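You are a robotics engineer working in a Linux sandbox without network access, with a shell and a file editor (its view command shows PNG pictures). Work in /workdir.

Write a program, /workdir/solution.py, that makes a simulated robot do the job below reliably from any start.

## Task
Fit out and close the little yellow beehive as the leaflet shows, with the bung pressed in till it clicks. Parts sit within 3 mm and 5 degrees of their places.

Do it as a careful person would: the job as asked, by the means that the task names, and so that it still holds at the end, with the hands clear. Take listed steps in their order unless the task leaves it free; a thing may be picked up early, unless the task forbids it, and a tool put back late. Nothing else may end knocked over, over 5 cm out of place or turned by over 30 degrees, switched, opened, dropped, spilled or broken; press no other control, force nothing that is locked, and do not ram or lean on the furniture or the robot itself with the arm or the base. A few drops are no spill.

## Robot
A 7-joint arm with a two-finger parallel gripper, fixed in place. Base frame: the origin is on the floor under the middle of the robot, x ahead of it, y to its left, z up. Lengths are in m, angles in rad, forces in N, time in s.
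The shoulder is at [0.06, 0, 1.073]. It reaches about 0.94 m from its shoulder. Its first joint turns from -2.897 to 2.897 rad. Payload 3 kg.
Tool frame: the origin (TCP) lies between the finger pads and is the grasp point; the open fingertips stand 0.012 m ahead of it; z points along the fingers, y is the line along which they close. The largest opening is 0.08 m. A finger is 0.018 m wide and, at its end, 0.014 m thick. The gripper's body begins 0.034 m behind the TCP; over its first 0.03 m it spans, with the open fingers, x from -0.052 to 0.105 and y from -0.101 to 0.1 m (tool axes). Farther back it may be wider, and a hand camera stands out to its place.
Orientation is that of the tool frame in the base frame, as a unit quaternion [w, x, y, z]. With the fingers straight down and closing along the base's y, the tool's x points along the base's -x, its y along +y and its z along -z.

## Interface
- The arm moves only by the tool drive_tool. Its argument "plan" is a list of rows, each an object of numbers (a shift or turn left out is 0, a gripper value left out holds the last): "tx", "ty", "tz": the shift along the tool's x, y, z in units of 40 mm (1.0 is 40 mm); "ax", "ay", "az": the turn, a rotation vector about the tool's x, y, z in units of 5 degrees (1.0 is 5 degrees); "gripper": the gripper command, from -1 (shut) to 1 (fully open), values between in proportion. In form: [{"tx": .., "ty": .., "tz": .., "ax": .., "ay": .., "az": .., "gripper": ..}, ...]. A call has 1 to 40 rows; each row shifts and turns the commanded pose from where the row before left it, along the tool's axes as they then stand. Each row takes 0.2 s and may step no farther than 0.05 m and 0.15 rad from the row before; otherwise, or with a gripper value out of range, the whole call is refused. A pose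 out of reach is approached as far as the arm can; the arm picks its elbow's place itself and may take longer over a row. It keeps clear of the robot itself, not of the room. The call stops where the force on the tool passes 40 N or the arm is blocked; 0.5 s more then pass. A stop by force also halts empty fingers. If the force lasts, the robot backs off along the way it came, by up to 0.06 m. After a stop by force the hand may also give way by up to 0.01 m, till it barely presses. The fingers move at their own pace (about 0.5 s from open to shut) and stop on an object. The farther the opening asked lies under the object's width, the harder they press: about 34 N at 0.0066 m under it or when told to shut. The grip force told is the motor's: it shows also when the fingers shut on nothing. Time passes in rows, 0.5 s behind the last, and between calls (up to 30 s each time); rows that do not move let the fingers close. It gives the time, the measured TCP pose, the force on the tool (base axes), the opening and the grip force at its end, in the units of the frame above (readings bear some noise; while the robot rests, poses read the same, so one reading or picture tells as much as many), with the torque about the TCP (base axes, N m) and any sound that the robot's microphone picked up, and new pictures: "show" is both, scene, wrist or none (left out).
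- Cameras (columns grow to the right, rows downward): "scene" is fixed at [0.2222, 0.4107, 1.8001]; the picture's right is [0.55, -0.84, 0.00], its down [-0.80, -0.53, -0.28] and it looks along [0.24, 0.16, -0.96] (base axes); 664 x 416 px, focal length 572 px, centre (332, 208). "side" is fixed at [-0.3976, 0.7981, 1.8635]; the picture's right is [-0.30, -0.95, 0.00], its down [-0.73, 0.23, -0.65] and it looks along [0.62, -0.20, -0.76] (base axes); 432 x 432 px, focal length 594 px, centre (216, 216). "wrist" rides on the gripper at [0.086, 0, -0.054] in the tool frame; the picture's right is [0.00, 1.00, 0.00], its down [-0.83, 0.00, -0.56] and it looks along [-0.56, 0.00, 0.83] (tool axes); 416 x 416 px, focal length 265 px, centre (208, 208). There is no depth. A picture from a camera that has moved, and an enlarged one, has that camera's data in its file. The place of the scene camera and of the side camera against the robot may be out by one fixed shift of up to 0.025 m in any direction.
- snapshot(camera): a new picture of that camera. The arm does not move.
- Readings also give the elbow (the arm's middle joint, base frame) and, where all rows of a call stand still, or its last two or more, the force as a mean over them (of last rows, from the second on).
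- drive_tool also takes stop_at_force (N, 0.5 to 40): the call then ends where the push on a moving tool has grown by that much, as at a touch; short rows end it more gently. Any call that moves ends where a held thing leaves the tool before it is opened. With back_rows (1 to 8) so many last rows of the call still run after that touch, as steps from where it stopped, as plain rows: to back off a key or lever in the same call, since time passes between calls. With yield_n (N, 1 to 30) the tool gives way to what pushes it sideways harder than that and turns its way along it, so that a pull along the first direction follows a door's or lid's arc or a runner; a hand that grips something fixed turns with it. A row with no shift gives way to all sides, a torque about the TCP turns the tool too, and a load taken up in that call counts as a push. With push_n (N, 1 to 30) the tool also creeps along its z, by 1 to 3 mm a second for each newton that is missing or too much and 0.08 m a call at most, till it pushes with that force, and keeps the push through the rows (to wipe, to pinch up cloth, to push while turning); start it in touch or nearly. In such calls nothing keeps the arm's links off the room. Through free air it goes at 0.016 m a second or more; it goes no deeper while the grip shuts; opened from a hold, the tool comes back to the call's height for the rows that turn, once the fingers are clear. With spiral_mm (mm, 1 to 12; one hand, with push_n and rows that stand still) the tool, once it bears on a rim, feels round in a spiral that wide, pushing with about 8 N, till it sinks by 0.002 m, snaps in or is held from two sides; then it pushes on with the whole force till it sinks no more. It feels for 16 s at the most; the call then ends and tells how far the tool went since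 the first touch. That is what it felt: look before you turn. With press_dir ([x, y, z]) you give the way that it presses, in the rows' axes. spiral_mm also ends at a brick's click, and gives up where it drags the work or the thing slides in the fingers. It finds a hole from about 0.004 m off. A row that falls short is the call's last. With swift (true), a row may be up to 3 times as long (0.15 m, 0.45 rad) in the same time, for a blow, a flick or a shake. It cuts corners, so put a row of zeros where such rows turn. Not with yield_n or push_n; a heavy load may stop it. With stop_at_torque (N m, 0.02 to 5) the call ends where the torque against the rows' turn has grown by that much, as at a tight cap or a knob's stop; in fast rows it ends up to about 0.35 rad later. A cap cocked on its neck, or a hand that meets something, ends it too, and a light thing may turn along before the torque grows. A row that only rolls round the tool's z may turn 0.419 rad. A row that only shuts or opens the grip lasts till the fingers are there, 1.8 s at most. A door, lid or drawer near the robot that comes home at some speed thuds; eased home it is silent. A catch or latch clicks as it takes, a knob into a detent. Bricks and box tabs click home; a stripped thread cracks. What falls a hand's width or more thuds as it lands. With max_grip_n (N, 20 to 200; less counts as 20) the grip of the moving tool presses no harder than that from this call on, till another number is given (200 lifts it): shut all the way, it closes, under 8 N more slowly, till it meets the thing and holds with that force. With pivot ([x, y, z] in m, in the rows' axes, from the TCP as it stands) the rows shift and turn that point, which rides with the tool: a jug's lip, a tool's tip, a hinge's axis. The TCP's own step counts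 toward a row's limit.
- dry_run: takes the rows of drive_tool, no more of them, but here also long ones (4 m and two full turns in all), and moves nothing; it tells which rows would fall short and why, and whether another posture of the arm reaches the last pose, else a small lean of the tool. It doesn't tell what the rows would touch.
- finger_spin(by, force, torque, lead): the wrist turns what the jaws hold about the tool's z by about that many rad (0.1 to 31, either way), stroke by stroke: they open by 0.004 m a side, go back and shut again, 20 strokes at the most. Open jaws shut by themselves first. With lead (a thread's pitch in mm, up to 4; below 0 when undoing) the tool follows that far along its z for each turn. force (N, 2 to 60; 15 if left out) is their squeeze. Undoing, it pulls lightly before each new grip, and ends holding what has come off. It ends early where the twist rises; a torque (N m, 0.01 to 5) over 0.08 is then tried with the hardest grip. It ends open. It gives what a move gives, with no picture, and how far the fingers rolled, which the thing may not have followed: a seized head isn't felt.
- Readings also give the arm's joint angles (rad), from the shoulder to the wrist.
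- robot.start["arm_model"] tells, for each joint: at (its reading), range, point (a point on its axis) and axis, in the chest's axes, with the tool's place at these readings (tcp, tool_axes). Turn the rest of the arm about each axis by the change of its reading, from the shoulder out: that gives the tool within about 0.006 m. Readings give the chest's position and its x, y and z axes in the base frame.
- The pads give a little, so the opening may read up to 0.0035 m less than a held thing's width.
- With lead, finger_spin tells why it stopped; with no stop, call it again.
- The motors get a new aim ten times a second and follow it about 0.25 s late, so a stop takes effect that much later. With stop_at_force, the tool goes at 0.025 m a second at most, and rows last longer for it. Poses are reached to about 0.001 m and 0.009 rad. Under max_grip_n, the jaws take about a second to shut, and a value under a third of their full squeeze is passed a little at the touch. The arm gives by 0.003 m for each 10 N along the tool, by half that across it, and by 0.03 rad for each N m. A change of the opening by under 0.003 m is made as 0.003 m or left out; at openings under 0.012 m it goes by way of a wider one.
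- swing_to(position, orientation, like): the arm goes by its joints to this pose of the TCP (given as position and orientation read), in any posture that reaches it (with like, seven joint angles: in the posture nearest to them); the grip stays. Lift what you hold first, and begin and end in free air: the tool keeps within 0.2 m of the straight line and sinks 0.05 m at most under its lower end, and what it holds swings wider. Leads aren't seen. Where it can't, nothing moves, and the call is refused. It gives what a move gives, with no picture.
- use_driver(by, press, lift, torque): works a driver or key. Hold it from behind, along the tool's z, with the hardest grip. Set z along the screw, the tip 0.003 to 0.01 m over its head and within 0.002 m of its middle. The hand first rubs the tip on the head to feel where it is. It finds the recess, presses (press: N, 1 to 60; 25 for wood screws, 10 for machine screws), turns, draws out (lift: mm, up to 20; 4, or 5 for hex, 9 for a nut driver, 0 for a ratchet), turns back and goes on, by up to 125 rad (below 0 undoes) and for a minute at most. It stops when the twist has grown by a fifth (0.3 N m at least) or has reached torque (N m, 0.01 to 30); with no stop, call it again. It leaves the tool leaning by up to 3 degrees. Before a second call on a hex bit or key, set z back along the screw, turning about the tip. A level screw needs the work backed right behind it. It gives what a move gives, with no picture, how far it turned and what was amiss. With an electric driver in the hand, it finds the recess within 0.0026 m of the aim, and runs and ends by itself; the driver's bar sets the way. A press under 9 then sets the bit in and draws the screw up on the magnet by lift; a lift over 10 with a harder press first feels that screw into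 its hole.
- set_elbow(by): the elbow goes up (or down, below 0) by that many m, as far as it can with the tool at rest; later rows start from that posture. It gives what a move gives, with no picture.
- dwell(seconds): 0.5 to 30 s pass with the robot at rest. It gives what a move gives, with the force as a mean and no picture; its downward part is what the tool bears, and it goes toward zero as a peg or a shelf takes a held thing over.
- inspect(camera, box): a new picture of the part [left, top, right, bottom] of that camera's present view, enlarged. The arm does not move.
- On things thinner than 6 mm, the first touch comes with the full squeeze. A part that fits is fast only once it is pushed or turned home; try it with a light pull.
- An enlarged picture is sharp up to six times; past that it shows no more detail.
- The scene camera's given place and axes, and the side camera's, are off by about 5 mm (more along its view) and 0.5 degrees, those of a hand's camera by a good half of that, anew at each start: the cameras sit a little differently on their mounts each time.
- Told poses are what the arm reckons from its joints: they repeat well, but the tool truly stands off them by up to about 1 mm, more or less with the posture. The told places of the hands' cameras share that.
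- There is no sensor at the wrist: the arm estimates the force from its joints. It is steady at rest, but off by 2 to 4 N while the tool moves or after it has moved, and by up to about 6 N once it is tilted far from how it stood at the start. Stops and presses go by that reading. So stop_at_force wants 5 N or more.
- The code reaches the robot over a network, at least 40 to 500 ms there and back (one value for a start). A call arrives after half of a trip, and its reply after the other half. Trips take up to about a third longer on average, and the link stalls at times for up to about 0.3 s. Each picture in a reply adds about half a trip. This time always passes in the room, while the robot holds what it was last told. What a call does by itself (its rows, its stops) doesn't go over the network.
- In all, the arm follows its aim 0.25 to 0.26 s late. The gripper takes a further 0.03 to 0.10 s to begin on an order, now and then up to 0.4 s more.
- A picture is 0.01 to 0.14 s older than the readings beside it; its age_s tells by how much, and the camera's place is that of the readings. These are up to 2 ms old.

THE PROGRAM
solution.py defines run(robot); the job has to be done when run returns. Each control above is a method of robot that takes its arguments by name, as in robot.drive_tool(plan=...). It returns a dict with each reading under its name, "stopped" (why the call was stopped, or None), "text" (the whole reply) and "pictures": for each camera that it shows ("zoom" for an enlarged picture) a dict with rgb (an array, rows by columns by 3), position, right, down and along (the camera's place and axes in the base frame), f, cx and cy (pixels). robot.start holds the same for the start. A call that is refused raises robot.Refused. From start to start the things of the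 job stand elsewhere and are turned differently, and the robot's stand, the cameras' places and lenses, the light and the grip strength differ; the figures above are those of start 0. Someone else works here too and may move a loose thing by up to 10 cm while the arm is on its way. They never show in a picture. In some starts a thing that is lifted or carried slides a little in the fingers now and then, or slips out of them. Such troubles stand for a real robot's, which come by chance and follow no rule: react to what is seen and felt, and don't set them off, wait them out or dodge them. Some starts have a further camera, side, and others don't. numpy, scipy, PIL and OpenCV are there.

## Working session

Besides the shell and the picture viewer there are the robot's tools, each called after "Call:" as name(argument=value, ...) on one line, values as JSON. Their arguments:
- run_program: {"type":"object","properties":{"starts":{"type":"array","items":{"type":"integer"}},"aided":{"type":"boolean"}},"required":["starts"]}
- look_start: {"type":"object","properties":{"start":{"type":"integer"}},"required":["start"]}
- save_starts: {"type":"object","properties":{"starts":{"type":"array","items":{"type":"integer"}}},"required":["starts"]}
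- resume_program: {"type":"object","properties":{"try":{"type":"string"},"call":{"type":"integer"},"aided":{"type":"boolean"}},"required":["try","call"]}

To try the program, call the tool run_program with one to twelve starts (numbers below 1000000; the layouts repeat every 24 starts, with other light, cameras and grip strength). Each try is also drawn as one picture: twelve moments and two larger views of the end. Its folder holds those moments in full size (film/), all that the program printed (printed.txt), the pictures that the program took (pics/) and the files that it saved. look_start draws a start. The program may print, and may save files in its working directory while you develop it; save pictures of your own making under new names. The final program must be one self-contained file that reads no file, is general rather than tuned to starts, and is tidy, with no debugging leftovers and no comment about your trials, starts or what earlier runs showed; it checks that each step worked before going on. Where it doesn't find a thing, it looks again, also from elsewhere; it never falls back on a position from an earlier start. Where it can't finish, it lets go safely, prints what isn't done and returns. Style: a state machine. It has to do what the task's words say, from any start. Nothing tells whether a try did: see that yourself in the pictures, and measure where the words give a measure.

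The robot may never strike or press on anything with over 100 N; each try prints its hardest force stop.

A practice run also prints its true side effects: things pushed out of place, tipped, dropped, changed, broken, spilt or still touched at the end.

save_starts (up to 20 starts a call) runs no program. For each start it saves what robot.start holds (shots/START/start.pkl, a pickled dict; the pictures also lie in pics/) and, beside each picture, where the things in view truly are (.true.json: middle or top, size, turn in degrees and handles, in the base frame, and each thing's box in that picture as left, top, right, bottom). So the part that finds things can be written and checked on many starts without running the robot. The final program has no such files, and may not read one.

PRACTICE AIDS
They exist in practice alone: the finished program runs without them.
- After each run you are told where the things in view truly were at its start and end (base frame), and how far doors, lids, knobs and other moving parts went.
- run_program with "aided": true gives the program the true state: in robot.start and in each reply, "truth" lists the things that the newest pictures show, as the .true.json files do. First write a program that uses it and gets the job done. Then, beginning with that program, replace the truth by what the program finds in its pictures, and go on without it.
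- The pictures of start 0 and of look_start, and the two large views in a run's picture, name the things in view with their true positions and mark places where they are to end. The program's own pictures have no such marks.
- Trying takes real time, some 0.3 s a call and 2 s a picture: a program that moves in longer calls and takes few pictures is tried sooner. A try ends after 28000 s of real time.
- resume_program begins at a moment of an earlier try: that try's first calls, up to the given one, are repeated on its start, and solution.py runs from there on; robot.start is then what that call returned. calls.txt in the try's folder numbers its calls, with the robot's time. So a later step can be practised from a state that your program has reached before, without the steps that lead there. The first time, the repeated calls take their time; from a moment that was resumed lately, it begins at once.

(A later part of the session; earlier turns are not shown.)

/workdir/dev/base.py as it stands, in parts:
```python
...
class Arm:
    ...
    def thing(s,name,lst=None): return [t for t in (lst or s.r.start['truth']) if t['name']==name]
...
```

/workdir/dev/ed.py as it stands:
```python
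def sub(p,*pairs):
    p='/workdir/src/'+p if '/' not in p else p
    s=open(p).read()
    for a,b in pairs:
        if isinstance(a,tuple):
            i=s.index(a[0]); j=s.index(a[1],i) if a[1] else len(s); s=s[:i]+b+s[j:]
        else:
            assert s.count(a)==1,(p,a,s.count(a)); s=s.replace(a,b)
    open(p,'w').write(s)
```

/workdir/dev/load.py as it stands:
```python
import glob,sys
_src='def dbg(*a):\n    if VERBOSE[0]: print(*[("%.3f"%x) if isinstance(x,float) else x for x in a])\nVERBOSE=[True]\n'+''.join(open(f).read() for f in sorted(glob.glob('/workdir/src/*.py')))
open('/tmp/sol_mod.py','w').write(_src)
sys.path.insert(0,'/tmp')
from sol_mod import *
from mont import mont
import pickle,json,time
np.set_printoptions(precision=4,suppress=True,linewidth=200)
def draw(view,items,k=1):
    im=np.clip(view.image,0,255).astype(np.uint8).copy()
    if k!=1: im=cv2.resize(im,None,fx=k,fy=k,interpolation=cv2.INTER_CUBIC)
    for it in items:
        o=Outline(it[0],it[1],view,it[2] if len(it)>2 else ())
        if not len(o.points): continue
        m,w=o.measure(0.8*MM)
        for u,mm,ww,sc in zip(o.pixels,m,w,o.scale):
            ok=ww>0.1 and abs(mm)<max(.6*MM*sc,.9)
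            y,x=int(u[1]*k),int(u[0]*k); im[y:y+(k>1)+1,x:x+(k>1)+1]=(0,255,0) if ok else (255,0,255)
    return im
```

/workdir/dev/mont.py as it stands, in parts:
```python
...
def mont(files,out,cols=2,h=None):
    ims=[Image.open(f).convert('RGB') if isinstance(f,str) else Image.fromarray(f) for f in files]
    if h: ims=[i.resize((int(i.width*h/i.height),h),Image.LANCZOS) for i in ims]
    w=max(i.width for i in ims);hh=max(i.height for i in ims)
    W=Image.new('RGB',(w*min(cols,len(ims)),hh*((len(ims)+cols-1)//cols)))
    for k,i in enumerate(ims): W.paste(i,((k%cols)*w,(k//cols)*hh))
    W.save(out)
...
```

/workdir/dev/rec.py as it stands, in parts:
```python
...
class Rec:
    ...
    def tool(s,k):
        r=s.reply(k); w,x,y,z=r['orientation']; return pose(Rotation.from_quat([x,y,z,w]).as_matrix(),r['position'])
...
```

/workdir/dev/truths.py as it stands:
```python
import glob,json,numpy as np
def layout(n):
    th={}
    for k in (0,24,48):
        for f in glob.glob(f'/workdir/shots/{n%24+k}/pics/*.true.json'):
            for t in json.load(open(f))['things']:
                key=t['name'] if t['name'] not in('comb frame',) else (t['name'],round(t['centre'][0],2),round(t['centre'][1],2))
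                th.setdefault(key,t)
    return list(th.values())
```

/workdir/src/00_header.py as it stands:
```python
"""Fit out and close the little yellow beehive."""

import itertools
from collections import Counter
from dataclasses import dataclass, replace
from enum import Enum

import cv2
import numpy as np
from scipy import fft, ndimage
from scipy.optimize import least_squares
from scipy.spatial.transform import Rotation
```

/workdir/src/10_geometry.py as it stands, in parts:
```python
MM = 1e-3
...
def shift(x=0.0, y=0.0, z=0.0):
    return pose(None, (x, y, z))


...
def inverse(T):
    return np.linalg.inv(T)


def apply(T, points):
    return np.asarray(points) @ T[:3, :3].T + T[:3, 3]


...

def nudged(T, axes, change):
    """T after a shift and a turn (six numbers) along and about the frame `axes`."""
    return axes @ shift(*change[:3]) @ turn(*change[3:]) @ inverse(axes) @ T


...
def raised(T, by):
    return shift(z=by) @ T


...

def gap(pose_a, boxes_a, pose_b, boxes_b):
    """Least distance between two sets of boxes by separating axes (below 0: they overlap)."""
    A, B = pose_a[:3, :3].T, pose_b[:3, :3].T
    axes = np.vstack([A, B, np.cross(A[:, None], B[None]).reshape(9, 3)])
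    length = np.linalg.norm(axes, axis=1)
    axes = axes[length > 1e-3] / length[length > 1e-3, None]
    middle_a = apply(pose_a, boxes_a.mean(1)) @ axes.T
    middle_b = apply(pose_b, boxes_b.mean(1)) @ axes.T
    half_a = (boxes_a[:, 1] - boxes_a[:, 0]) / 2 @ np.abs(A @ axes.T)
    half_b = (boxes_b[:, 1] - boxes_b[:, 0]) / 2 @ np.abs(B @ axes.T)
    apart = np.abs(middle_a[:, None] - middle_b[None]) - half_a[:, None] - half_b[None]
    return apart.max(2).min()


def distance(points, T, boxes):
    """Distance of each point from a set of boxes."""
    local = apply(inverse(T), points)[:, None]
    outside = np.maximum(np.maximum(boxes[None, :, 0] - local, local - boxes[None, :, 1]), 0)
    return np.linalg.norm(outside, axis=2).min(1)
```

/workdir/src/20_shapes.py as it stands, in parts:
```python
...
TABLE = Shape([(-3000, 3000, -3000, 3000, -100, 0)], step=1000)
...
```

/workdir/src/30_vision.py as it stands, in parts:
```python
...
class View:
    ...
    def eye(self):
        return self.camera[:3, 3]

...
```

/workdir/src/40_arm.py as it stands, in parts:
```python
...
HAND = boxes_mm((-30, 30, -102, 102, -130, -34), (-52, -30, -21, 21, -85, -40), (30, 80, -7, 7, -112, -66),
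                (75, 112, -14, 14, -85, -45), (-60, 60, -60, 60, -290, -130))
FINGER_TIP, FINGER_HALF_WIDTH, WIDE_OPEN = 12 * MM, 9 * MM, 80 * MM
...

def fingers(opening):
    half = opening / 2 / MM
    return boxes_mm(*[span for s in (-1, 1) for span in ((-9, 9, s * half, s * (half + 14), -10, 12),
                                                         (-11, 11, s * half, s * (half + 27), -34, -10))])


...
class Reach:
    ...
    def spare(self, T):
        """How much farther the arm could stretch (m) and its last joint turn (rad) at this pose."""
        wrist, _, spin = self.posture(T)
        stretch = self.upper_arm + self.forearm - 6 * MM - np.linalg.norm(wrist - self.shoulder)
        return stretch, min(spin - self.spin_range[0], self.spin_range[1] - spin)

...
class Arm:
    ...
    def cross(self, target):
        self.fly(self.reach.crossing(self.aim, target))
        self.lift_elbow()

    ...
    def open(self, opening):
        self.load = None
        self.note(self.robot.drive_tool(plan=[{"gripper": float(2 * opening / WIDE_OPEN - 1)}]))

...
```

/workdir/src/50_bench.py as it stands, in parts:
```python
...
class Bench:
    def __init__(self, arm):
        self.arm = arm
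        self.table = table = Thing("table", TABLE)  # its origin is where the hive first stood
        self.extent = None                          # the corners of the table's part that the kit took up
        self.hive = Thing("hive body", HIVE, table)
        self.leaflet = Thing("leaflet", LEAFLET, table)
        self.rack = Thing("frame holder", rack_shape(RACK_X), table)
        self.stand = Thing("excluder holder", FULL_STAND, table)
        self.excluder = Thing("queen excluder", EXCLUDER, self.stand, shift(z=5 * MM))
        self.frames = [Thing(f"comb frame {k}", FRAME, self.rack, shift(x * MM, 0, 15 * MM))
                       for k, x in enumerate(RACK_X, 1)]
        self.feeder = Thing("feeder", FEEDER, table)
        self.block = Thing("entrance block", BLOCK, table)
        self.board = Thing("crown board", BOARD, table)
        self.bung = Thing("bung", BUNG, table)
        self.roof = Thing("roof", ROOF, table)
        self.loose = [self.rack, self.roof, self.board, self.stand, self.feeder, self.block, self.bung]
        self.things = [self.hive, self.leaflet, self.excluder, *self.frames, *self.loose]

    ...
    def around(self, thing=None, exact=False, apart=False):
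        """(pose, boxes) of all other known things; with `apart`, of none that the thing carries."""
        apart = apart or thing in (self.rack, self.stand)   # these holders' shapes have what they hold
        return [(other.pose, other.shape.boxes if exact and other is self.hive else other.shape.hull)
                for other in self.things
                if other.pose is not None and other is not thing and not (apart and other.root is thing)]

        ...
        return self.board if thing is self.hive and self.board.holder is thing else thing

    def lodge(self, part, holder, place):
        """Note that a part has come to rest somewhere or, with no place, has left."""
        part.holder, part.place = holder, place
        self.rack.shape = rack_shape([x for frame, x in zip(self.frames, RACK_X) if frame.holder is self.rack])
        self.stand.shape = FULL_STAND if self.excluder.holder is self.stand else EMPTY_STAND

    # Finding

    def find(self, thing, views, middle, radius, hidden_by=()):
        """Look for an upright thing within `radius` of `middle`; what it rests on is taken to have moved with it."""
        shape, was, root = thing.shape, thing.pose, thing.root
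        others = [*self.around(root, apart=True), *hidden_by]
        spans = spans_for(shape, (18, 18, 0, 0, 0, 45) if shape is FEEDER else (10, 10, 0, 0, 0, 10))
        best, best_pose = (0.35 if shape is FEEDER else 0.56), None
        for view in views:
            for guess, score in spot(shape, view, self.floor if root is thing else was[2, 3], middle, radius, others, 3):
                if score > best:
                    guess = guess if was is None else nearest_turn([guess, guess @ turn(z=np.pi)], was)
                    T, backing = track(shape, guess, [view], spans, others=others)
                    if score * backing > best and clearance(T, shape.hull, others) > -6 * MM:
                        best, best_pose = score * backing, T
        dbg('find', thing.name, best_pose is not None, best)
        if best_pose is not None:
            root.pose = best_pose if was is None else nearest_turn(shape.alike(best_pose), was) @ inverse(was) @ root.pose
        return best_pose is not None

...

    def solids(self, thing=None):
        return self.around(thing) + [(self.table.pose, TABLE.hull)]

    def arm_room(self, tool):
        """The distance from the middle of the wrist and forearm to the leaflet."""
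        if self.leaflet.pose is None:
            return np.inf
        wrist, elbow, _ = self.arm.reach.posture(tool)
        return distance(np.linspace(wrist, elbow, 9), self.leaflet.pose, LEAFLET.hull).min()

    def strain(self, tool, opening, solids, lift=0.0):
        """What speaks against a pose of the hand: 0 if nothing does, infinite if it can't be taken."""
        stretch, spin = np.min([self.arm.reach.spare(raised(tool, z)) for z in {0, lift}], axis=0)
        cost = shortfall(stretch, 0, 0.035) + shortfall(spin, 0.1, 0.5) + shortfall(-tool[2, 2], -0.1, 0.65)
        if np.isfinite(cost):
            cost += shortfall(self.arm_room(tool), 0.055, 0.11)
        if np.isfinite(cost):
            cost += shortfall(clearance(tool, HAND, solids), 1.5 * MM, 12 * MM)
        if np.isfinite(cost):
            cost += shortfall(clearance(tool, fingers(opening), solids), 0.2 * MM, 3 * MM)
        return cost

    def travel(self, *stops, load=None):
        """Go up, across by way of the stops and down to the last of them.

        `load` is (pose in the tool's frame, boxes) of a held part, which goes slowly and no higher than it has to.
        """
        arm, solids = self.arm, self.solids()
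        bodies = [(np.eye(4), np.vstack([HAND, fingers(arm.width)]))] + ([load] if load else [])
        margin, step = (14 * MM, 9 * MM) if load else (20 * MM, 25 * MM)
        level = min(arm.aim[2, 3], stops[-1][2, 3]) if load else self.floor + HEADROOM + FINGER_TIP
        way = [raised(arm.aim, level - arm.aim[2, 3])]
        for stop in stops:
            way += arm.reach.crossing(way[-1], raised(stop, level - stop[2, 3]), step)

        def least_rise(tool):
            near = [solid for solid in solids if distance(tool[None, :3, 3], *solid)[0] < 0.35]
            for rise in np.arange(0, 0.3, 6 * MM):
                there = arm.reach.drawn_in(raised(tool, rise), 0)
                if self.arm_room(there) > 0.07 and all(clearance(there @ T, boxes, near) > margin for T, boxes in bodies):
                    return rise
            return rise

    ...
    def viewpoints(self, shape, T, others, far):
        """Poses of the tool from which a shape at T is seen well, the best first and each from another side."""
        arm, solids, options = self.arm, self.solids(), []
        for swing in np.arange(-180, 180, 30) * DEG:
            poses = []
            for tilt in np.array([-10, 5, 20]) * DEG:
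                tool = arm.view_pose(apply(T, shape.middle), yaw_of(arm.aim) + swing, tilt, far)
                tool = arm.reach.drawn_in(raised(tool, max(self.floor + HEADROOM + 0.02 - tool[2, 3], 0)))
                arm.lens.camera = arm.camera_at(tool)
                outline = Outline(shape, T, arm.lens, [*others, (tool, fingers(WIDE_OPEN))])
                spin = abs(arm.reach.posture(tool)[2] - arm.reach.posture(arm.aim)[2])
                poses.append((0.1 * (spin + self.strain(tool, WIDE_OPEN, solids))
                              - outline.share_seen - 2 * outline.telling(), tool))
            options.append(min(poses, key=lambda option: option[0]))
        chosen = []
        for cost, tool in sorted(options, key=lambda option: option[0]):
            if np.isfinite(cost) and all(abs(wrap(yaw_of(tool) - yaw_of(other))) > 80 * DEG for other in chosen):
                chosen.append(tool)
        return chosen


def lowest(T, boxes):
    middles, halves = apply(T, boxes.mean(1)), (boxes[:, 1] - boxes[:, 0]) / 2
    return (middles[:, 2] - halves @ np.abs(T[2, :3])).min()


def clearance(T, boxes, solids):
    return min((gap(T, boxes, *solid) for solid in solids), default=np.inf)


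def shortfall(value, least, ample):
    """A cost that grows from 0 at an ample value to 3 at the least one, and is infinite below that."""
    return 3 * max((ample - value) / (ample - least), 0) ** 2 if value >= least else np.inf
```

View /workdir/start0/pics/000_scene.png

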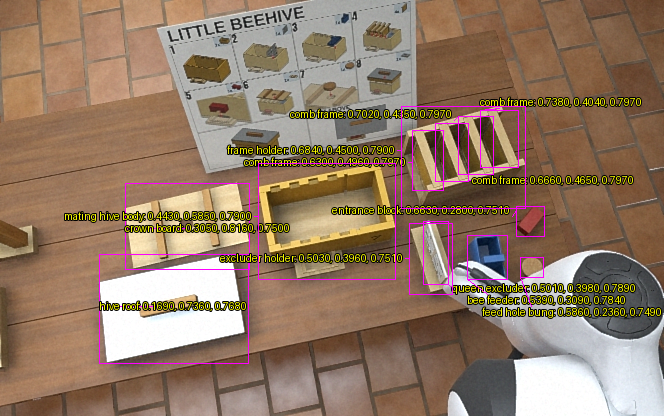

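```bash
cd /workdir/dev; cat data.py t_why.py; ls ../shots; time python t_plan.py
```

```text
from load import *
from truths import layout
from PIL import Image
RUNS={int(d.split('start')[1]):d for d in glob.glob('/workdir/runs/00[89]_start*')}
def pic(f):
    p=json.load(open(f[:-4]+'.json')); p['rgb']=np.array(Image.open(f).convert('RGB')); return p
def views(n,mount=np.eye(4)):
    fs=sorted(glob.glob(RUNS[n]+'/pics/*.png'))
    lens=pose(np.array([[0,1,0],[-.829,0,-.56],[-.56,0,.829]]).T,(0.087,0,-0.0547))
    out=[View(pic(f),mount) for f in fs if ('wrist' in f or 'zoom' in f) and '000_' not in f]
    for v in out: v.cover=[(v.told@inverse(lens),fingers(0.08))]
    return out,[View(pic(f)) for f in fs if 'scene' in f]
HIVES={9:([0.549,0.337],-45),11:([0.479,0.549],-45)}
def truth(n):
    th={}
    for t in layout(n): th.setdefault(t['name'],t)
    if n%24 in HIVES: th['mating hive body']=dict(centre=HIVES[n%24][0],yaw=HIVES[n%24][1])
    out={k:upright((*t['centre'][:2],0.74),t['yaw']*DEG) for k,t in th.items()}
    out['mating hive body']=out['mating hive body']@shift(y=0.018)
    fr=[t for t in layout(n) if t['name']=='comb frame']
    out.setdefault('frame holder',upright((*np.mean([t['centre'][:2] for t in fr],0),0.74),fr[0]['yaw']*DEG))
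    out.setdefault('excluder holder',out['queen excluder'])
    return out
from rec import *
def why(b,part,options):
    solids=b.solids(part); rows=[]
    for g in options:
        for spin in part.shape.alike(np.eye(4)):
            t=part.pose@spin@g.entry
            st,sp=np.min([b.arm.reach.spare(raised(t,z)) for z in (0,LIFT)],axis=0)
            v=np.array([st/MM,(sp-.1)/DEG,(b.arm_room(t)-.055)/MM,clearance(t,HAND,solids)/MM-1.5,clearance(t,fingers(g.wide),solids)/MM-.2])
            rows.append((v.min(),g.width*1000,round(np.arcsin(g.tool[2,0])/DEG),round(np.linalg.norm((g.entry-g.tool)[:3,3])*1000),round(wrap(yaw_of(g.entry)-yaw_of(g.tool))/DEG),round(g.depth*1000),np.round(v,1),round(b.arm.reach.spare(t)[0]/MM)))
    for r in sorted(rows,key=lambda r:-r[0])[:6]: print(r[1:])
if __name__=='__main__':
    b=bench_at(sys.argv[1]); st=leaflet_steps(b)[6]
    for t in b.loose+[b.leaflet]: print(t.name,np.round(offset(t.pose,b.hive.pose)/MM_DEG))
    print('robot',np.round(apply(inverse(b.hive.pose),b.arm.reach.shoulder)/MM))
    why(b,b.block,st.any_grips)
0
1
10
11
2
24
25
26
27
28
29
3
30
31
32
33
34
35
4
48
49
5
50
51
52
53
54
55
6
7
8
9
0 excl 8d20(0.4)|feed 8d19(0.3)|1 0d12(0.5)|2 0d17(1.1)|3 -4d17(1.3)|4 -8d12(2.2)|bloc 32d13(0.5)|boar 12d13 a11 s0(2.5)|bung 0d9(0.4)|roof 8d19(0.4) 1.8
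2 excl 12d20(0.1)|feed 8d19(0.3)|1 4d12(0.1)|2 8d17(0.7)|3 8d17(1.1)|4 -8d12(2.2)|bloc 32d13(0.5)|boar 16d13(1.9)|bung 0d9(0.8)|roof 8d19(0.4) 1.6
4 excl 12d20(0.2)|feed 24d19(3.8)|1 0d12(0.1)|2 8d17(0.4)|3 8d17(0.4)|4 0d12(1.7)|bloc 8d13(0.7) STAGE w50 [ -78. -164.]|bloc 20d9(2.9)|boar 8d13(0.6)|bung -8d9(2.7)|roof 8d19(0.3) 30.8
5 excl 8d20(0.3)|feed 8d19(0.4)|1 0d12(0.2)|2 4d17(1.0)|3 0d17(1.2)|4 -8d12(2.2)|entrance block NONE|boar 12d13 a11 s0(2.0)|bung 0d9(0.4)|roof 8d19(0.4) 2.5
7 excl 12d20(0.6)|feed 8d19(0.2)|1 0d12(0.6)|2 12d17(0.8)|3 12d17(0.8)|4 0d12(2.1)|bloc 32d13(0.5)|boar 4d13(0.2)|bung 0d9(0.4)|roof 8d19(0.4) 1.7
9 excl 12d20(0.5)|feed 0d19(0.7)|1 0d12(0.5)|2 4d17(0.9)|3 -4d17(1.2)|4 -12d12(2.3)|bloc 40d9(1.7)|boar 0d13(0.4)|bung 0d9(0.4)|roof 12d19(0.4) 1.8
11 excl 12d20(0.6)|feed 8d19(0.3)|1 4d12(0.0)|2 12d17(0.4)|3 8d17(0.6)|4 -4d12(2.2)|bloc 28d13(2.3)|boar 24d13(0.8)|bung -12d9(1.9)|roof 8d19(0.4) 2.1
25 excl 12d20(0.1)|feed 8d19(0.4)|1 0d12(0.1)|2 8d17(0.5)|3 4d17(0.6)|4 -4d12(2.0)|bloc 24d9(4.5)|boar 12d13(0.8)|bung 0d9(0.6)|roof 12d19(0.3) 3.2
27 excl 12d20(0.1)|feed 8d19(0.3)|1 0d12(0.0)|2 12d17(0.4)|3 8d17(0.7)|4 0d12(2.1)|bloc 32d13(0.7)|boar 12d13(0.6)|bung 16d9(2.6)|roof 8d19(0.4) 1.8
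30 excl 12d20(0.2)|feed 8d19(0.3)|1 0d12(0.0)|2 12d17(0.3)|3 8d17(0.5)|4 -4d12(2.0)|entrance block NONE|boar 12d13(0.2)|bung 0d9(0.4)|roof 8d19(0.5) 3.2
32 excl 12d20(0.0)|feed 20d12(2.5)|1 4d12(0.3)|2 8d17(0.9)|3 8d17(1.4)|4 -12d12(2.3)|bloc -4d15(1.0) STAGE w24 [373. -87.]|bloc 44d13(0.8)|boar 16d13(1.9)|bung 0d9(0.4)|roof 8d19(0.5) 6.8
34 excl 12d20(0.0)|feed 12d19(0.4)|1 0d12(0.1)|2 4d17(0.5)|3 4d17(0.6)|4 -4d12(2.0)|bloc -12d15 a0 s20(6.9) STAGE w24 [ -14. -178.]|bloc 20d9(2.8)|boar 4d13(0.4)|bung 16d9(1.5)|roof 16d19(0.5) 8.1
real	1m7.355s
user	1m5.805s
sys	0m0.260s
```

```bash
cd /workdir/dev; cat mont.py; python - <<'E'
from load import *
from PIL import Image
ims=[np.array(Image.open(f'/workdir/shots/{n}/pics/'+[f for f in sorted(__import__("os").listdir(f'/workdir/shots/{n}/pics')) if f.endswith('scene.png')][0]).convert('RGB')) for n in (1,3,4,5,6,8,10,29,30)]
mont(ims,'/tmp/a.png',3,None)
E
```

```text
import sys
from PIL import Image
def mont(files,out,cols=2,h=None):
    ims=[Image.open(f).convert('RGB') if isinstance(f,str) else Image.fromarray(f) for f in files]
    if h: ims=[i.resize((int(i.width*h/i.height),h),Image.LANCZOS) for i in ims]
    w=max(i.width for i in ims);hh=max(i.height for i in ims)
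    W=Image.new('RGB',(w*min(cols,len(ims)),hh*((len(ims)+cols-1)//cols)))
    for k,i in enumerate(ims): W.paste(i,((k%cols)*w,(k//cols)*hh))
    W.save(out)
if __name__=='__main__': mont(sys.argv[3:],sys.argv[1],int(sys.argv[2]))
```

View /tmp/a.png

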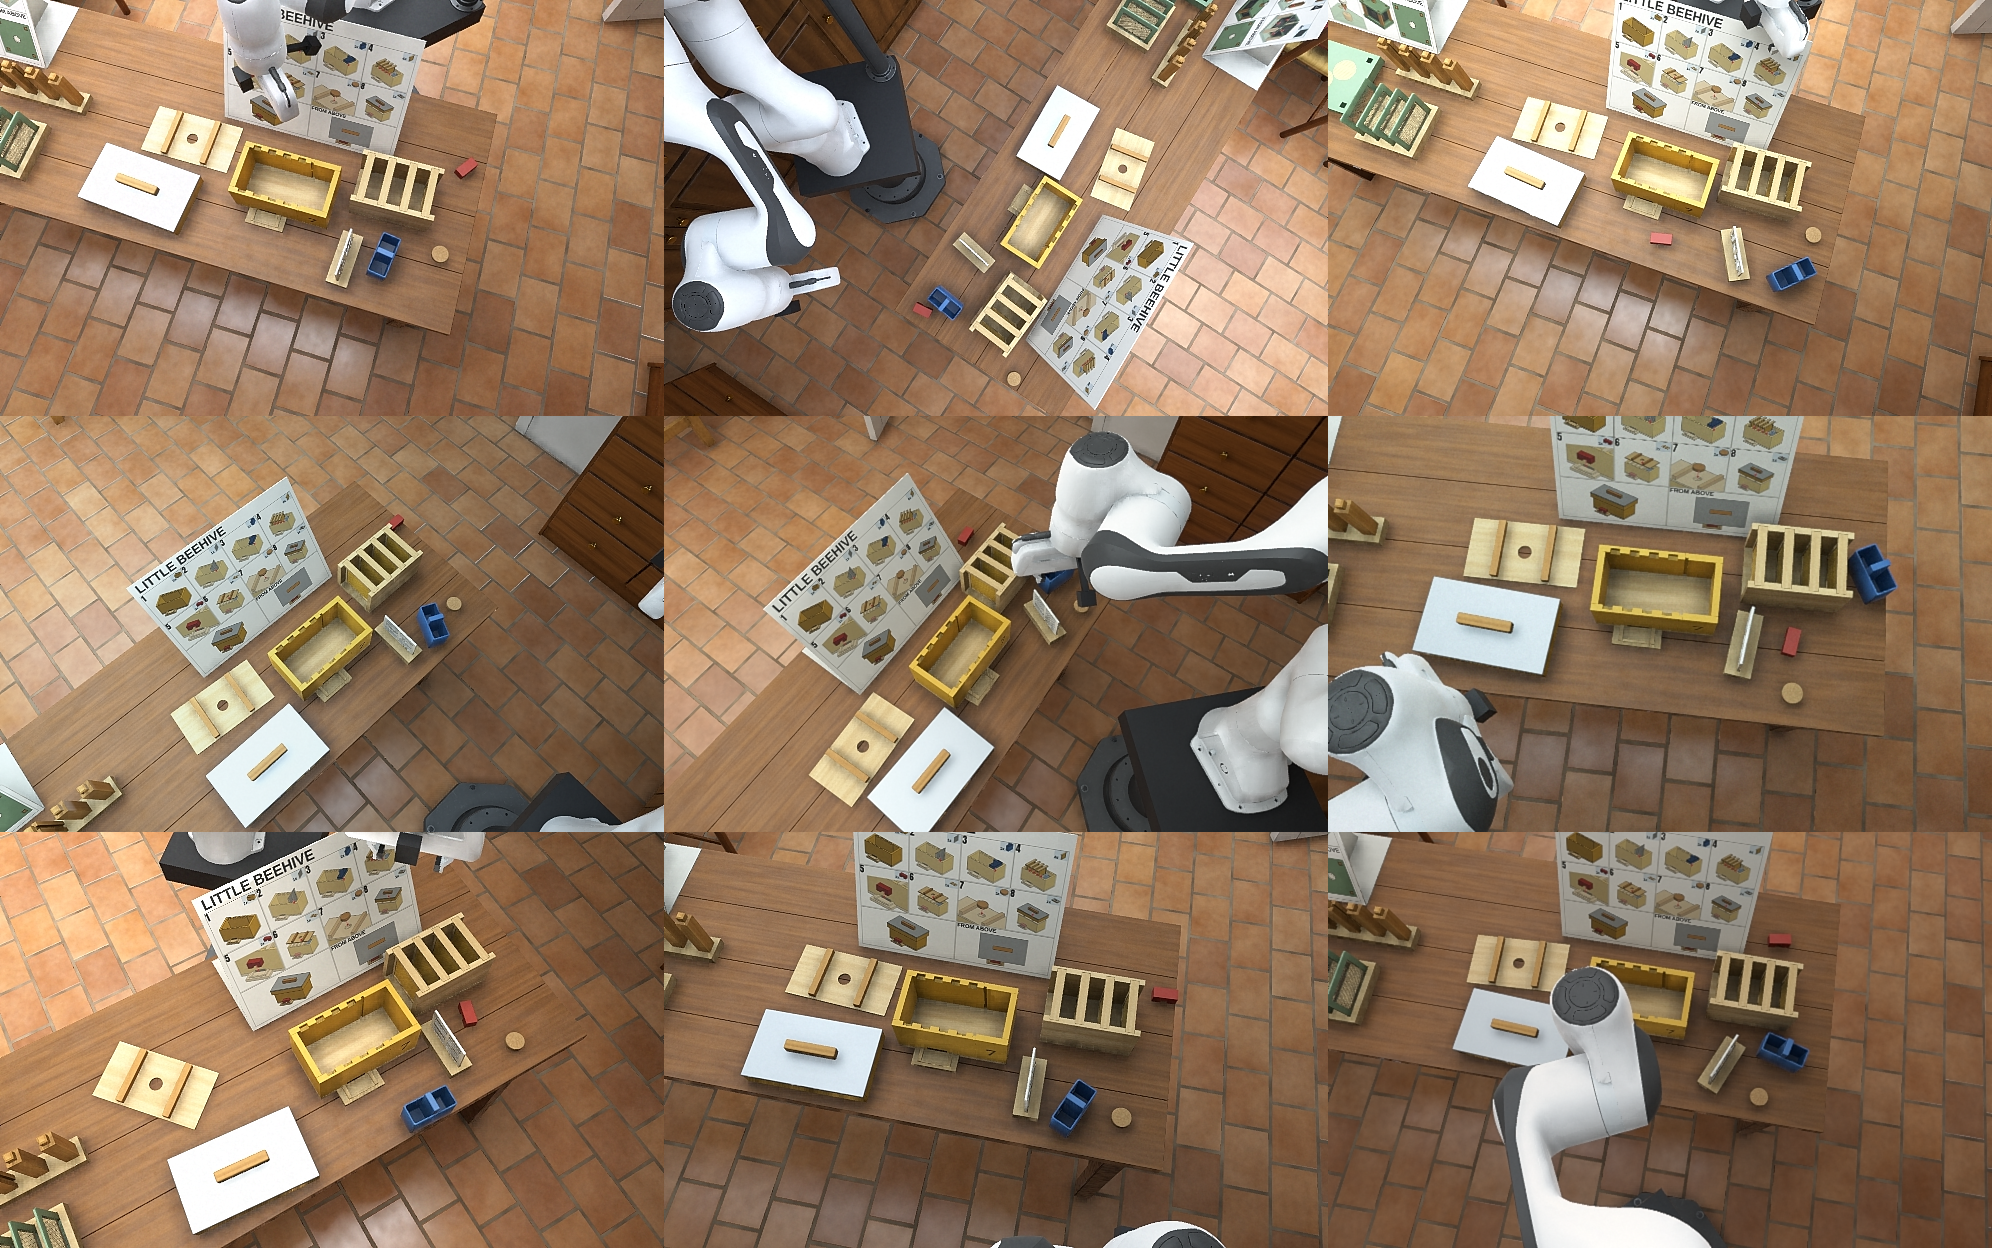

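```bash
cd /workdir/dev; python ev.py 016 017 018 019 2>&1 | cut -c1-260; for d in ../runs/01[6-9]*; do grep -H -B6 "SLIPPED" $d/log.txt | grep "== \|SLIPPED\|STOP" | sed 's/..\/runs\///; s/.log.txt//' | cut -c1-150 | tail -3; done
```

```text
016_start1 0  HELD1@216 HELD1@216 INSERT FAILED@228 HELD1@404 HELD1@409 BASE NOT@450 INSERT FAILED@465 INSERT FAILED@474 INSERT FAILED@483 INSERT FAILED@496 INSERT FAILED@508 INSERT FAILED@521 PRINT@522
016_start2 0  INSERT FAILED@177 HELD1@382 INSERT FAILED@399 INSERT FAILED@410 INSERT FAILED@423 INSERT FAILED@438 INSERT FAILED@453 HELD1@456 INSERT FAILED@470 PRINT@471
016_start3 126 BAD 122.2/2 269.7/6 170.4/4 202.5/4 235.1/4 268.1/4 417.5/83 311.6/11 446.9 280.7/3 HELD1@47 INSERT FAILED@56 INSERT FAILED@67 INSERT FAILED@78 INSERT FAILED@93 HELD1@98 INSERT FAILED@106 HELD1@109 HELD1@111 INSERT FAILED@123 PRINT@124
016_start4 126 BAD 120.3/4 295.9/47 137.6/3 169.4/3 201.9/3 234.8/3 94.9/13 320.2/4 386.1 343.5/5 INSERT FAILED@57 HELD1@60 INSERT FAILED@71 INSERT FAILED@82 INSERT FAILED@93 INSERT FAILED@108 INSERT FAILED@123 PRINT@124
016_start6 133 BAD 1.9 1.9 158.4 190.4 223.0 255.9 429.0/8 315.3/3 340.9 284.8/3 HELD1@84 SLIPPED@113 SEARCH@113 PRINT@131
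016_start7 56 BAD 153.6/2 185.8/4 167.2/2 200.0/2 233.2/2 266.6/2 309.6/74 290.7 404.8 324.9/4 SLIPPED@35 SEARCH@35 PRINT@54
016_start8 0  HELD1@398 INSERT FAILED@412 INSERT FAILED@427 HELD1@430 INSERT FAILED@441 INSERT FAILED@452 HELD1@455 BASE NOT@496
016_start9 0  HELD1@119 HELD1@371 HELD1@376 BASE NOT@416
016_start10 131 BAD 118.7/2 186.5/87 147.8 179.7 212.2 245.1 269.3/72 409.6/48 337.3 330.2/5 HELD1@45 INSERT FAILED@57 INSERT FAILED@68 INSERT FAILED@83 HELD1@86 HELD1@90 HELD1@92 HELD1@94 INSERT FAILED@102 HELD1@105 HELD1@109 HELD1@111 HELD1@113 INSERT FAILED
016_start11 0  SEARCH@268 INSERT FAILED@308 HELD1@384 INSERT FAILED@397 INSERT FAILED@410 INSERT FAILED@421 INSERT FAILED@432 INSERT FAILED@447 INSERT FAILED@462 PRINT@463
/workdir/runs/017_start3 [Errno 2] No such file or directory: '/workdir/runs/017_start3/log.txt'
018_start2 243 BAD 0.8 1.0 0.3 1.3 0.8 33.3 354.8/61 279.0/4 330.3 320.6/2 HELD1@39 HELD1@48 HELD1@88 HELD1@97 HELD1@139 HELD1@142 HELD1@177 HELD1@221 HELD1@230 PRINT@241
018_start3 259 BAD 0.3 2.7 0.7 0.8 1.1 34.1 417.5/83 311.6/11 446.9 280.7/3 HELD1@90 HELD1@99 HELD1@136 HELD1@142 HELD1@145 HELD1@189 HELD1@195 PRINT@257
018_start4 112 BAD 0.8 80.5/64 137.6/3 169.4/3 201.9/3 234.8/3 94.9/13 320.2/4 386.1 343.5/5 HELD1@40 HELD1@83 SLIPPED@85 SEARCH@89 PRINT@110
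018_start6 253 BAD 0.8 1.4 0.7 0.3 0.8 33.3 428.0/8 315.9/3 340.6 285.7/3 HELD1@44 HELD1@50 HELD1@56 HELD1@98 HELD1@107 HELD1@184 HELD1@236 PRINT@251
018_start7 167 BAD 1.7 2.0 167.2/2 200.0/2 233.2/2 266.6/2 309.6/74 290.7 404.8 324.9/4 HELD1@40 HELD1@46 HELD1@81 HELD1@87 HELD1@93 SLIPPED@126 thud@127 SEARCH@130 SEARCH@138 SEARCH@146 SEARCH@154 SEARCH@162 PRINT@165
018_start10 232 BAD 0.8 1.9 0.3 0.8 0.3 34.0 269.3/72 409.6/48 337.3 330.2/5 HELD1@41 HELD1@47 HELD1@50 HELD1@89 HELD1@127 PRINT@230
019_start1 201 BAD 134.7/105 197.0/8 152.0 184.2 216.9 250.0 479.1/55 291.5 383.9 349.9/4 HELD1@49 INSERT FAILED@60 INSERT FAILED@71 INSERT FAILED@87 INSERT FAILED@102 HELD1@106 HELD1@117 INSERT FAILED@117 HELD1@123 HELD1@138 INSERT FAILED@138 INSERT FAILED@15
019_start3 0  HELD1@60 INSERT FAILED@60 HELD1@64 HELD1@193 SLIPPED@367 FELL!@373 PRINT@380
019_start27 0  HELD1@132 HELD1@227 INSERT FAILED@330 HELD1@420 HELD1@469
019_start28 302 BAD 0.8 1.0 1.2 0.8 0.3 1.7 93.9/13 320.2/4 385.4 343.9/5 HELD1@240 OFFSEAT!@294 PRINT@300
019_start30 287 BAD 0.8 1.0 1.2 0.3 1.1 1.1 428.0/8 315.9/3 340.6 285.7/3 PRINT@285
019_start31 0  INSERT FAILED@300
016_start6-[102] == GRASP comb frame 1
016_start6-[113]    STOP stopped in row 5: the held thing left the tool; the commanded pose is now the measured one [0.6089, 0.3835, 0.8692] [0.2, 0.1
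016_start6:[113] SLIPPED
016_start7-[25] == GRASP queen excluder
016_start7-[35]    STOP stopped in row 5: the held thing left the tool; the commanded pose is now the measured one [0.5408, 0.2415, 0.8529] [-0.5, -1.
016_start7:[35] SLIPPED
018_start4-[85]    STOP stopped in row 5: the held thing left the tool; the commanded pose is now the measured one [0.4069, 0.5388, 0.9773] [0.8, 1.2,
018_start4:[85] SLIPPED
018_start7-[124] == CARRY comb frame 1
018_start7-[126]    STOP stopped in row 12: the held thing left the tool; the commanded pose is now the measured one [0.5343, 0.3859, 0.9843] [-0.1, 0
018_start7:[126] SLIPPED
019_start3-[357] == GRASP crown board
019_start3-[367]    STOP stopped in row 4: the held thing left the tool; the commanded pose is now the measured one [0.3103, 0.7581, 0.781] [0.6, -1.9
019_start3:[367] SLIPPED [-270.  122.   20.]grep: ../runs/017_start3/log.txt: No such file or directory
```

```bash
cd /workdir/runs; grep -h "CHECK [a-z]" 019_start{27,28,31,3}/log.txt | grep -v "==" | sed 's/  */ /g; s/-0\. /0 /g; s/ 0\. / 0 /g' | cut -c1-150; cat ../dev/tools.py | head -30; ls 019_start28 019_start27
```

```text
[61] CHECK queen excluder 0.727 [ 0.2 0.3 0 -0.1 0 -0.4] rival 0.761 [ 1.2 2.3 2.1 0.6 0.2 -0.2] telling 0.451
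[101] CHECK feeder 0.844 [-0.5 -1. 0 0. 0 0 ] rival 0.814 [ 0.4 -3. 1.2 -1.8 -0.6 0.3] telling 0.209
[151] CHECK comb frame 1 0.947 [-1.1 0.2 0.1 0 0.1 0.1] rival 0.948 [-0.9 -0.3 0.8 -0.2 0.2 0.2] telling 0.498
[196] CHECK comb frame 2 1.000 [-0.8 0 0 0 0.1 0.3] rival 0.988 [-0.2 -1. 1.2 -2.2 0.2 1.9] telling 0.509
[247] CHECK comb frame 3 1.000 [-0.8 -0.2 0 0 0.1 0 ] rival 1.000 [-0.6 0.1 0.6 0.2 0.2 -0.1] telling 0.511
[290] CHECK comb frame 4 0.979 [-1. -1.1 0 0 0.1 -0.1] rival 0.970 [-0.6 -0.4 1. 0.1 0.2 -0.2] telling 0.491
[347] CHECK entrance block 0.957 [ 0.6 0.1 0 0 -0.1 0 ] rival 0.957 [ 0.6 0 0.1 -0.1 -0.4 -0.2] telling 0.423
[389] CHECK crown board 0.962 [ 0.4 -0.6 0.1 0 0 0.6] rival 0.964 [ 0.4 -0.4 0.4 0 0 0.6] telling 0.390
[443] CHECK bung 0.818 [-0.4 -0.4 0 0 0 0 ] rival 0.844 [ 0.2 -0.2 0.8 -0.3 -0.9 0 ] telling 0.394
[485] CHECK roof 0.748 [ 0.3 -0.7 -0.1 -0.1 -0.3 0.2] rival 0.871 [-0.1 -0.1 -1.2 0 -0.1 0.3] telling 0.536
[64] CHECK queen excluder 0.961 [-0.9 1.8 0 0 0 0.2] rival 0.941 [-1.5 0.1 3.2 -0.2 -0.4 0.2] telling 0.289
[111] CHECK feeder 0.795 [-0.6 0.7 0 0 -0.2 0.1] rival 0.817 [ 0.3 2.9 1.4 1.9 -0.7 -0.3] telling 0.210
[158] CHECK comb frame 1 1.000 [0.9 0.3 0 0. 0.1 0.2] rival 0.990 [ 0.3 -0.2 0.7 -0.2 0.2 0 ] telling 0.488
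[206] CHECK comb frame 2 0.990 [0.4 0.9 0.1 0 0. 0.3] rival 0.990 [-0.1 0.3 0.9 -0.1 -0.1 0.3] telling 0.514
[254] CHECK comb frame 3 1.000 [0.1 0.3 0.1 0 0.1 0.4] rival 1.000 [-0.2 0 0.8 -0.1 0 0.3] telling 0.509
[294] CHECK comb frame 4 0.850 [ 0.7 -0.7 0 0. -0.1 0.1] rival 0.990 [ 0.2 4.2 0.8 3.4 -0.1 2.3] telling 0.510
[59] CHECK queen excluder 0.981 [-0.1 -1.3 0 0 -0.1 -0.2] rival 0.873 [-5.9 -5.1 1.3 -4.1 -0.1 -2.8] telling 0.379
[102] CHECK feeder 0.832 [-0.2 0.3 -0.1 0 -0.2 -0.2] rival 0.870 [ 0.5 -0.7 0.3 -0.9 -0.7 -0.1] telling 0.216
[141] CHECK comb frame 1 0.969 [-0.5 0 0 0. 0 0.5] rival 0.976 [ 1.8 1. 2.9 3.9 -0.2 -2.2] telling 0.515
[182] CHECK comb frame 2 1.000 [-1.2 0.5 0.1 0 0. 0 ] rival 1.000 [-0.7 0.1 0.9 -0.1 0.1 0.1] telling 0.510
[226] CHECK comb frame 3 1.000 [-0.9 0.6 0 0. 0.1 0.3] rival 1.000 [-0.7 0.1 0.8 -0.1 0.2 0.5] telling 0.521
[264] CHECK comb frame 4 1.000 [-0.7 0.1 0 0. 0.1 -0.6] rival 1.000 [-0.6 -0.3 0.7 -0.2 0.4 -0.4] telling 0.518
[319] CHECK entrance block 0.926 [-0.4 -0.4 0 0 0 0.2] rival 0.649 [-0.3 -0.3 0.7 1.1 0.1 0.1] telling 0.427
[358] CHECK crown board 0.977 [-0.4 0.9 -0.1 -0.1 -0.1 0 ] rival 0.977 [-0.4 0.8 -0.2 -0.2 -0.1 0 ] telling 0.389
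[404] CHECK bung 0.781 [-0.4 -0.4 0 0 0 0 ] rival 0.808 [ 0 -0.2 0.8 -0.4 -0.4 0 ] telling 0.401
[447] CHECK roof 0.899 [ 1.1 0.9 0 0 0.1 0 ] rival 0.899 [ 1.1 0.9 0 0.1 0.2 0 ] telling 0.546
[79] CHECK queen excluder 0.925 [ 0.4 1.2 0 0 0. 0 ] rival 0.897 [ 2.3 1.5 5.1 -0.5 0.2 0.2] telling 0.380
[116] CHECK feeder 0.803 [-0.3 -0.3 0 0 -0.1 -0.2] rival 0.860 [ 0.4 -1.2 0.7 -1.1 -0.6 0 ] telling 0.208
[163] CHECK comb frame 1 1.000 [-0.1 0.8 0.1 0 0.1 0 ] rival 1.000 [ 2. 0.5 2.9 0.3 -0.1 -0.1] telling 0.517
[214] CHECK comb frame 2 0.959 [-0.8 -0.4 0 0 0.1 0.1] rival 0.990 [-0.3 -0.4 1. 0 0.2 0.1] telling 0.514
[262] CHECK comb frame 3 1.000 [-0.3 0 0.1 0 0 0.2] rival 0.988 [ 1.9 -1. 3. -3.7 0 2.6] telling 0.519
[305] CHECK comb frame 4 0.990 [-0.7 0.1 0 0 0.1 0.1] rival 0.990 [-0.6 0.4 0.6 0.1 0.3 0 ] telling 0.521
[346] CHECK entrance block 0.736 [ 0.3 -0.2 0 0 -0.1 0.5] rival 0.824 [ 0 0.1 -0.9 -0.3 0.1 0.5] telling 0.431
import numpy as np, cv2, pickle
from scipy.spatial.transform import Rotation as Rot
from mont import mont
np.set_printoptions(precision=4,suppress=True,linewidth=200)
D=np.pi/180
def Rz(a): return Rot.from_rotvec([0,0,a]).as_matrix()
def camA(p): return np.array([p['right'],p['down'],p['along']])
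def proj(p,P):
    v=(P-p['position'])@camA(p).T
    return np.stack([p['cx']+p['f']*v[...,0]/v[...,2],p['cy']+p['f']*v[...,1]/v[...,2]],-1)
def rect(p,o,ex,ey,xr,yr,res,grid=0.01):
    xs=np.arange(xr[0],xr[1],res);ys=np.arange(yr[1],yr[0],-res)
    P=np.array(o)+xs[None,:,None]*np.array(ex)+ys[:,None,None]*np.array(ey)
    uv=(proj(p,P)-0.5).astype(np.float32)
    im=cv2.remap(p['rgb'],uv[...,0],uv[...,1],cv2.INTER_CUBIC)
    if grid:
        for x in np.arange(np.ceil(xr[0]/grid),xr[1]/grid):
            c=int(round((x*grid-xr[0])/res)); im[::4,c:c+1]=(0,255,255); cv2.putText(im,str(int(round(x*grid*1000))),(c+1,10),0,0.35,(255,255,255))
        for y in np.arange(np.ceil(yr[0]/grid),yr[1]/grid):
            c=int(round((yr[1]-y*grid)/res)); im[c:c+1,::4]=(0,255,255); cv2.putText(im,str(int(round(y*grid*1000))),(1,c-1),0,0.35,(255,255,255))
    return im
019_start27:
calls.txt
film.png
log.txt
printed.txt
solution.py

019_start28:
calls.txt
film.png
log.txt
printed.txt
rec.pkl
solution.py
```

```bash
cd /workdir/dev; cp -r ../src ../src_bak1; python - <<'E'
from ed import sub
sub('10_geometry.py',
(('def gap(pose_a','def distance(points'),'''def lowest(T, boxes):
    middles, halves = apply(T, boxes.mean(1)), (boxes[:, 1] - boxes[:, 0]) / 2
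    return (middles[:, 2] - halves @ np.abs(T[2, :3])).min()


class Obstacles:
    """A list of (pose, boxes), laid out for measuring the room that is left beside them."""

    def __init__(self, solids):
        self.axes = np.concatenate([np.tile(T[:3, :3].T, (len(boxes), 1, 1)) for T, boxes in solids])
        self.middles = np.concatenate([apply(T, boxes.mean(1)) for T, boxes in solids])
        self.halves = np.concatenate([boxes[:, 1] - boxes[:, 0] for _, boxes in solids]) / 2

    def clearance(self, T, boxes):
        """The least distance of boxes at T from them, by separating axes (below 0: they overlap)."""
        theirs, middles = self.axes @ T[:3, :3], (self.middles - T[:3, 3]) @ T[:3, :3]
        ours = np.broadcast_to(np.eye(3), theirs.shape)
        axes = np.hstack([ours, theirs, np.cross(ours[:, :, None], theirs[:, None]).reshape(-1, 9, 3)])
        length = np.linalg.norm(axes, axis=2, keepdims=True)
        axes = np.where(length > 1e-3, axes / np.maximum(length, 1e-3), (1, 0, 0))
        apart = (np.abs(axes @ boxes.mean(1).T - axes @ middles[..., None])
                 - np.abs(axes) @ (boxes[:, 1] - boxes[:, 0]).T / 2
                 - np.abs(axes @ theirs.transpose(0, 2, 1)) @ self.halves[..., None])
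        return apart.max(1).min()


'''),
('''def nudged(T, axes''','''def at_mm(*place):
    return shift(*np.array(place) * MM)


def nudged(T, axes'''))
sub('50_bench.py',
(('def lowest(T','def shortfall'),''),
("clearance(T, shape.hull, others) > -6 * MM","Obstacles(others).clearance(T, shape.hull) > -6 * MM"),
('''    def solids(self, thing=None):
        return self.around(thing) + [(self.table.pose, TABLE.hull)]
''','''    def solids(self, thing=None, exact=False):
        return self.around(thing, exact) + [(self.table.pose, TABLE.hull)]

    def obstacles(self, thing=None):
        return Obstacles(self.solids(thing))
'''),
(('    def strain(self','    def travel('),'''    def strain(self, tool, opening, obstacles, lift=0.0):
        """What speaks against a pose of the hand: 0 if nothing does, infinite if it can't be taken."""
        def costs():
            yield shortfall(-tool[2, 2], -0.1, 0.65)
            yield shortfall(obstacles.clearance(tool, HAND), 1.5 * MM, 12 * MM)
            yield shortfall(obstacles.clearance(tool, fingers(opening)), 0.2 * MM, 3 * MM)
            stretch, spin = np.min([self.arm.reach.spare(raised(tool, z)) for z in {0, lift}], axis=0)
            yield shortfall(stretch, 0, 0.035) + shortfall(spin, 0.1, 0.5)
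            yield shortfall(self.arm_room(tool), 0.055, 0.11)

        total = 0.0
        for cost in costs():
            total += cost
            if np.isinf(total):
                break
        return total

'''),
("arm, solids = self.arm, self.solids()\n        bodies","arm, obstacles = self.arm, self.obstacles()\n        bodies"),
("            near = [solid for solid in solids if distance(tool[None, :3, 3], *solid)[0] < 0.35]\n",""),
("all(clearance(there @ T, boxes, near) > margin for T, boxes in bodies)","all(obstacles.clearance(there @ T, boxes) > margin for T, boxes in bodies)"),
("arm, solids, options = self.arm, self.solids(), []","arm, obstacles, options = self.arm, self.obstacles(), []"),
("self.strain(tool, WIDE_OPEN, solids))","self.strain(tool, WIDE_OPEN, obstacles))"),
("        self.extent = None                          # the corners of the table's part that the kit took up\n","        self.extent = None                          # the outline of the table's part that the kit took up\n"),
('''    # Finding
''','''    def note_extent(self):
        corners = np.vstack([thing.shape.corners(thing.place) for thing in [self.hive, *self.loose]
                             if thing.place is not None])
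        self.extent = ConvexHull(corners[:, :2]).equations

    def on_table(self, points, margin):
        """Whether all the points lie this far within the outline in which the table is known to be."""
        return (apply(inverse(self.table.pose), points)[:, :2] @ self.extent[:, :2].T + self.extent[:, 2]).max() < -margin

    # Finding
'''))
sub('00_header.py',("from scipy.spatial.transform","from scipy.spatial import ConvexHull\nfrom scipy.spatial.transform"),("from enum import Enum\n","from enum import Enum\nfrom functools import lru_cache\n"))
sub('40_arm.py',("def fingers(opening):","@lru_cache\ndef fingers(opening):"))
E
```

```text
(no output)
```

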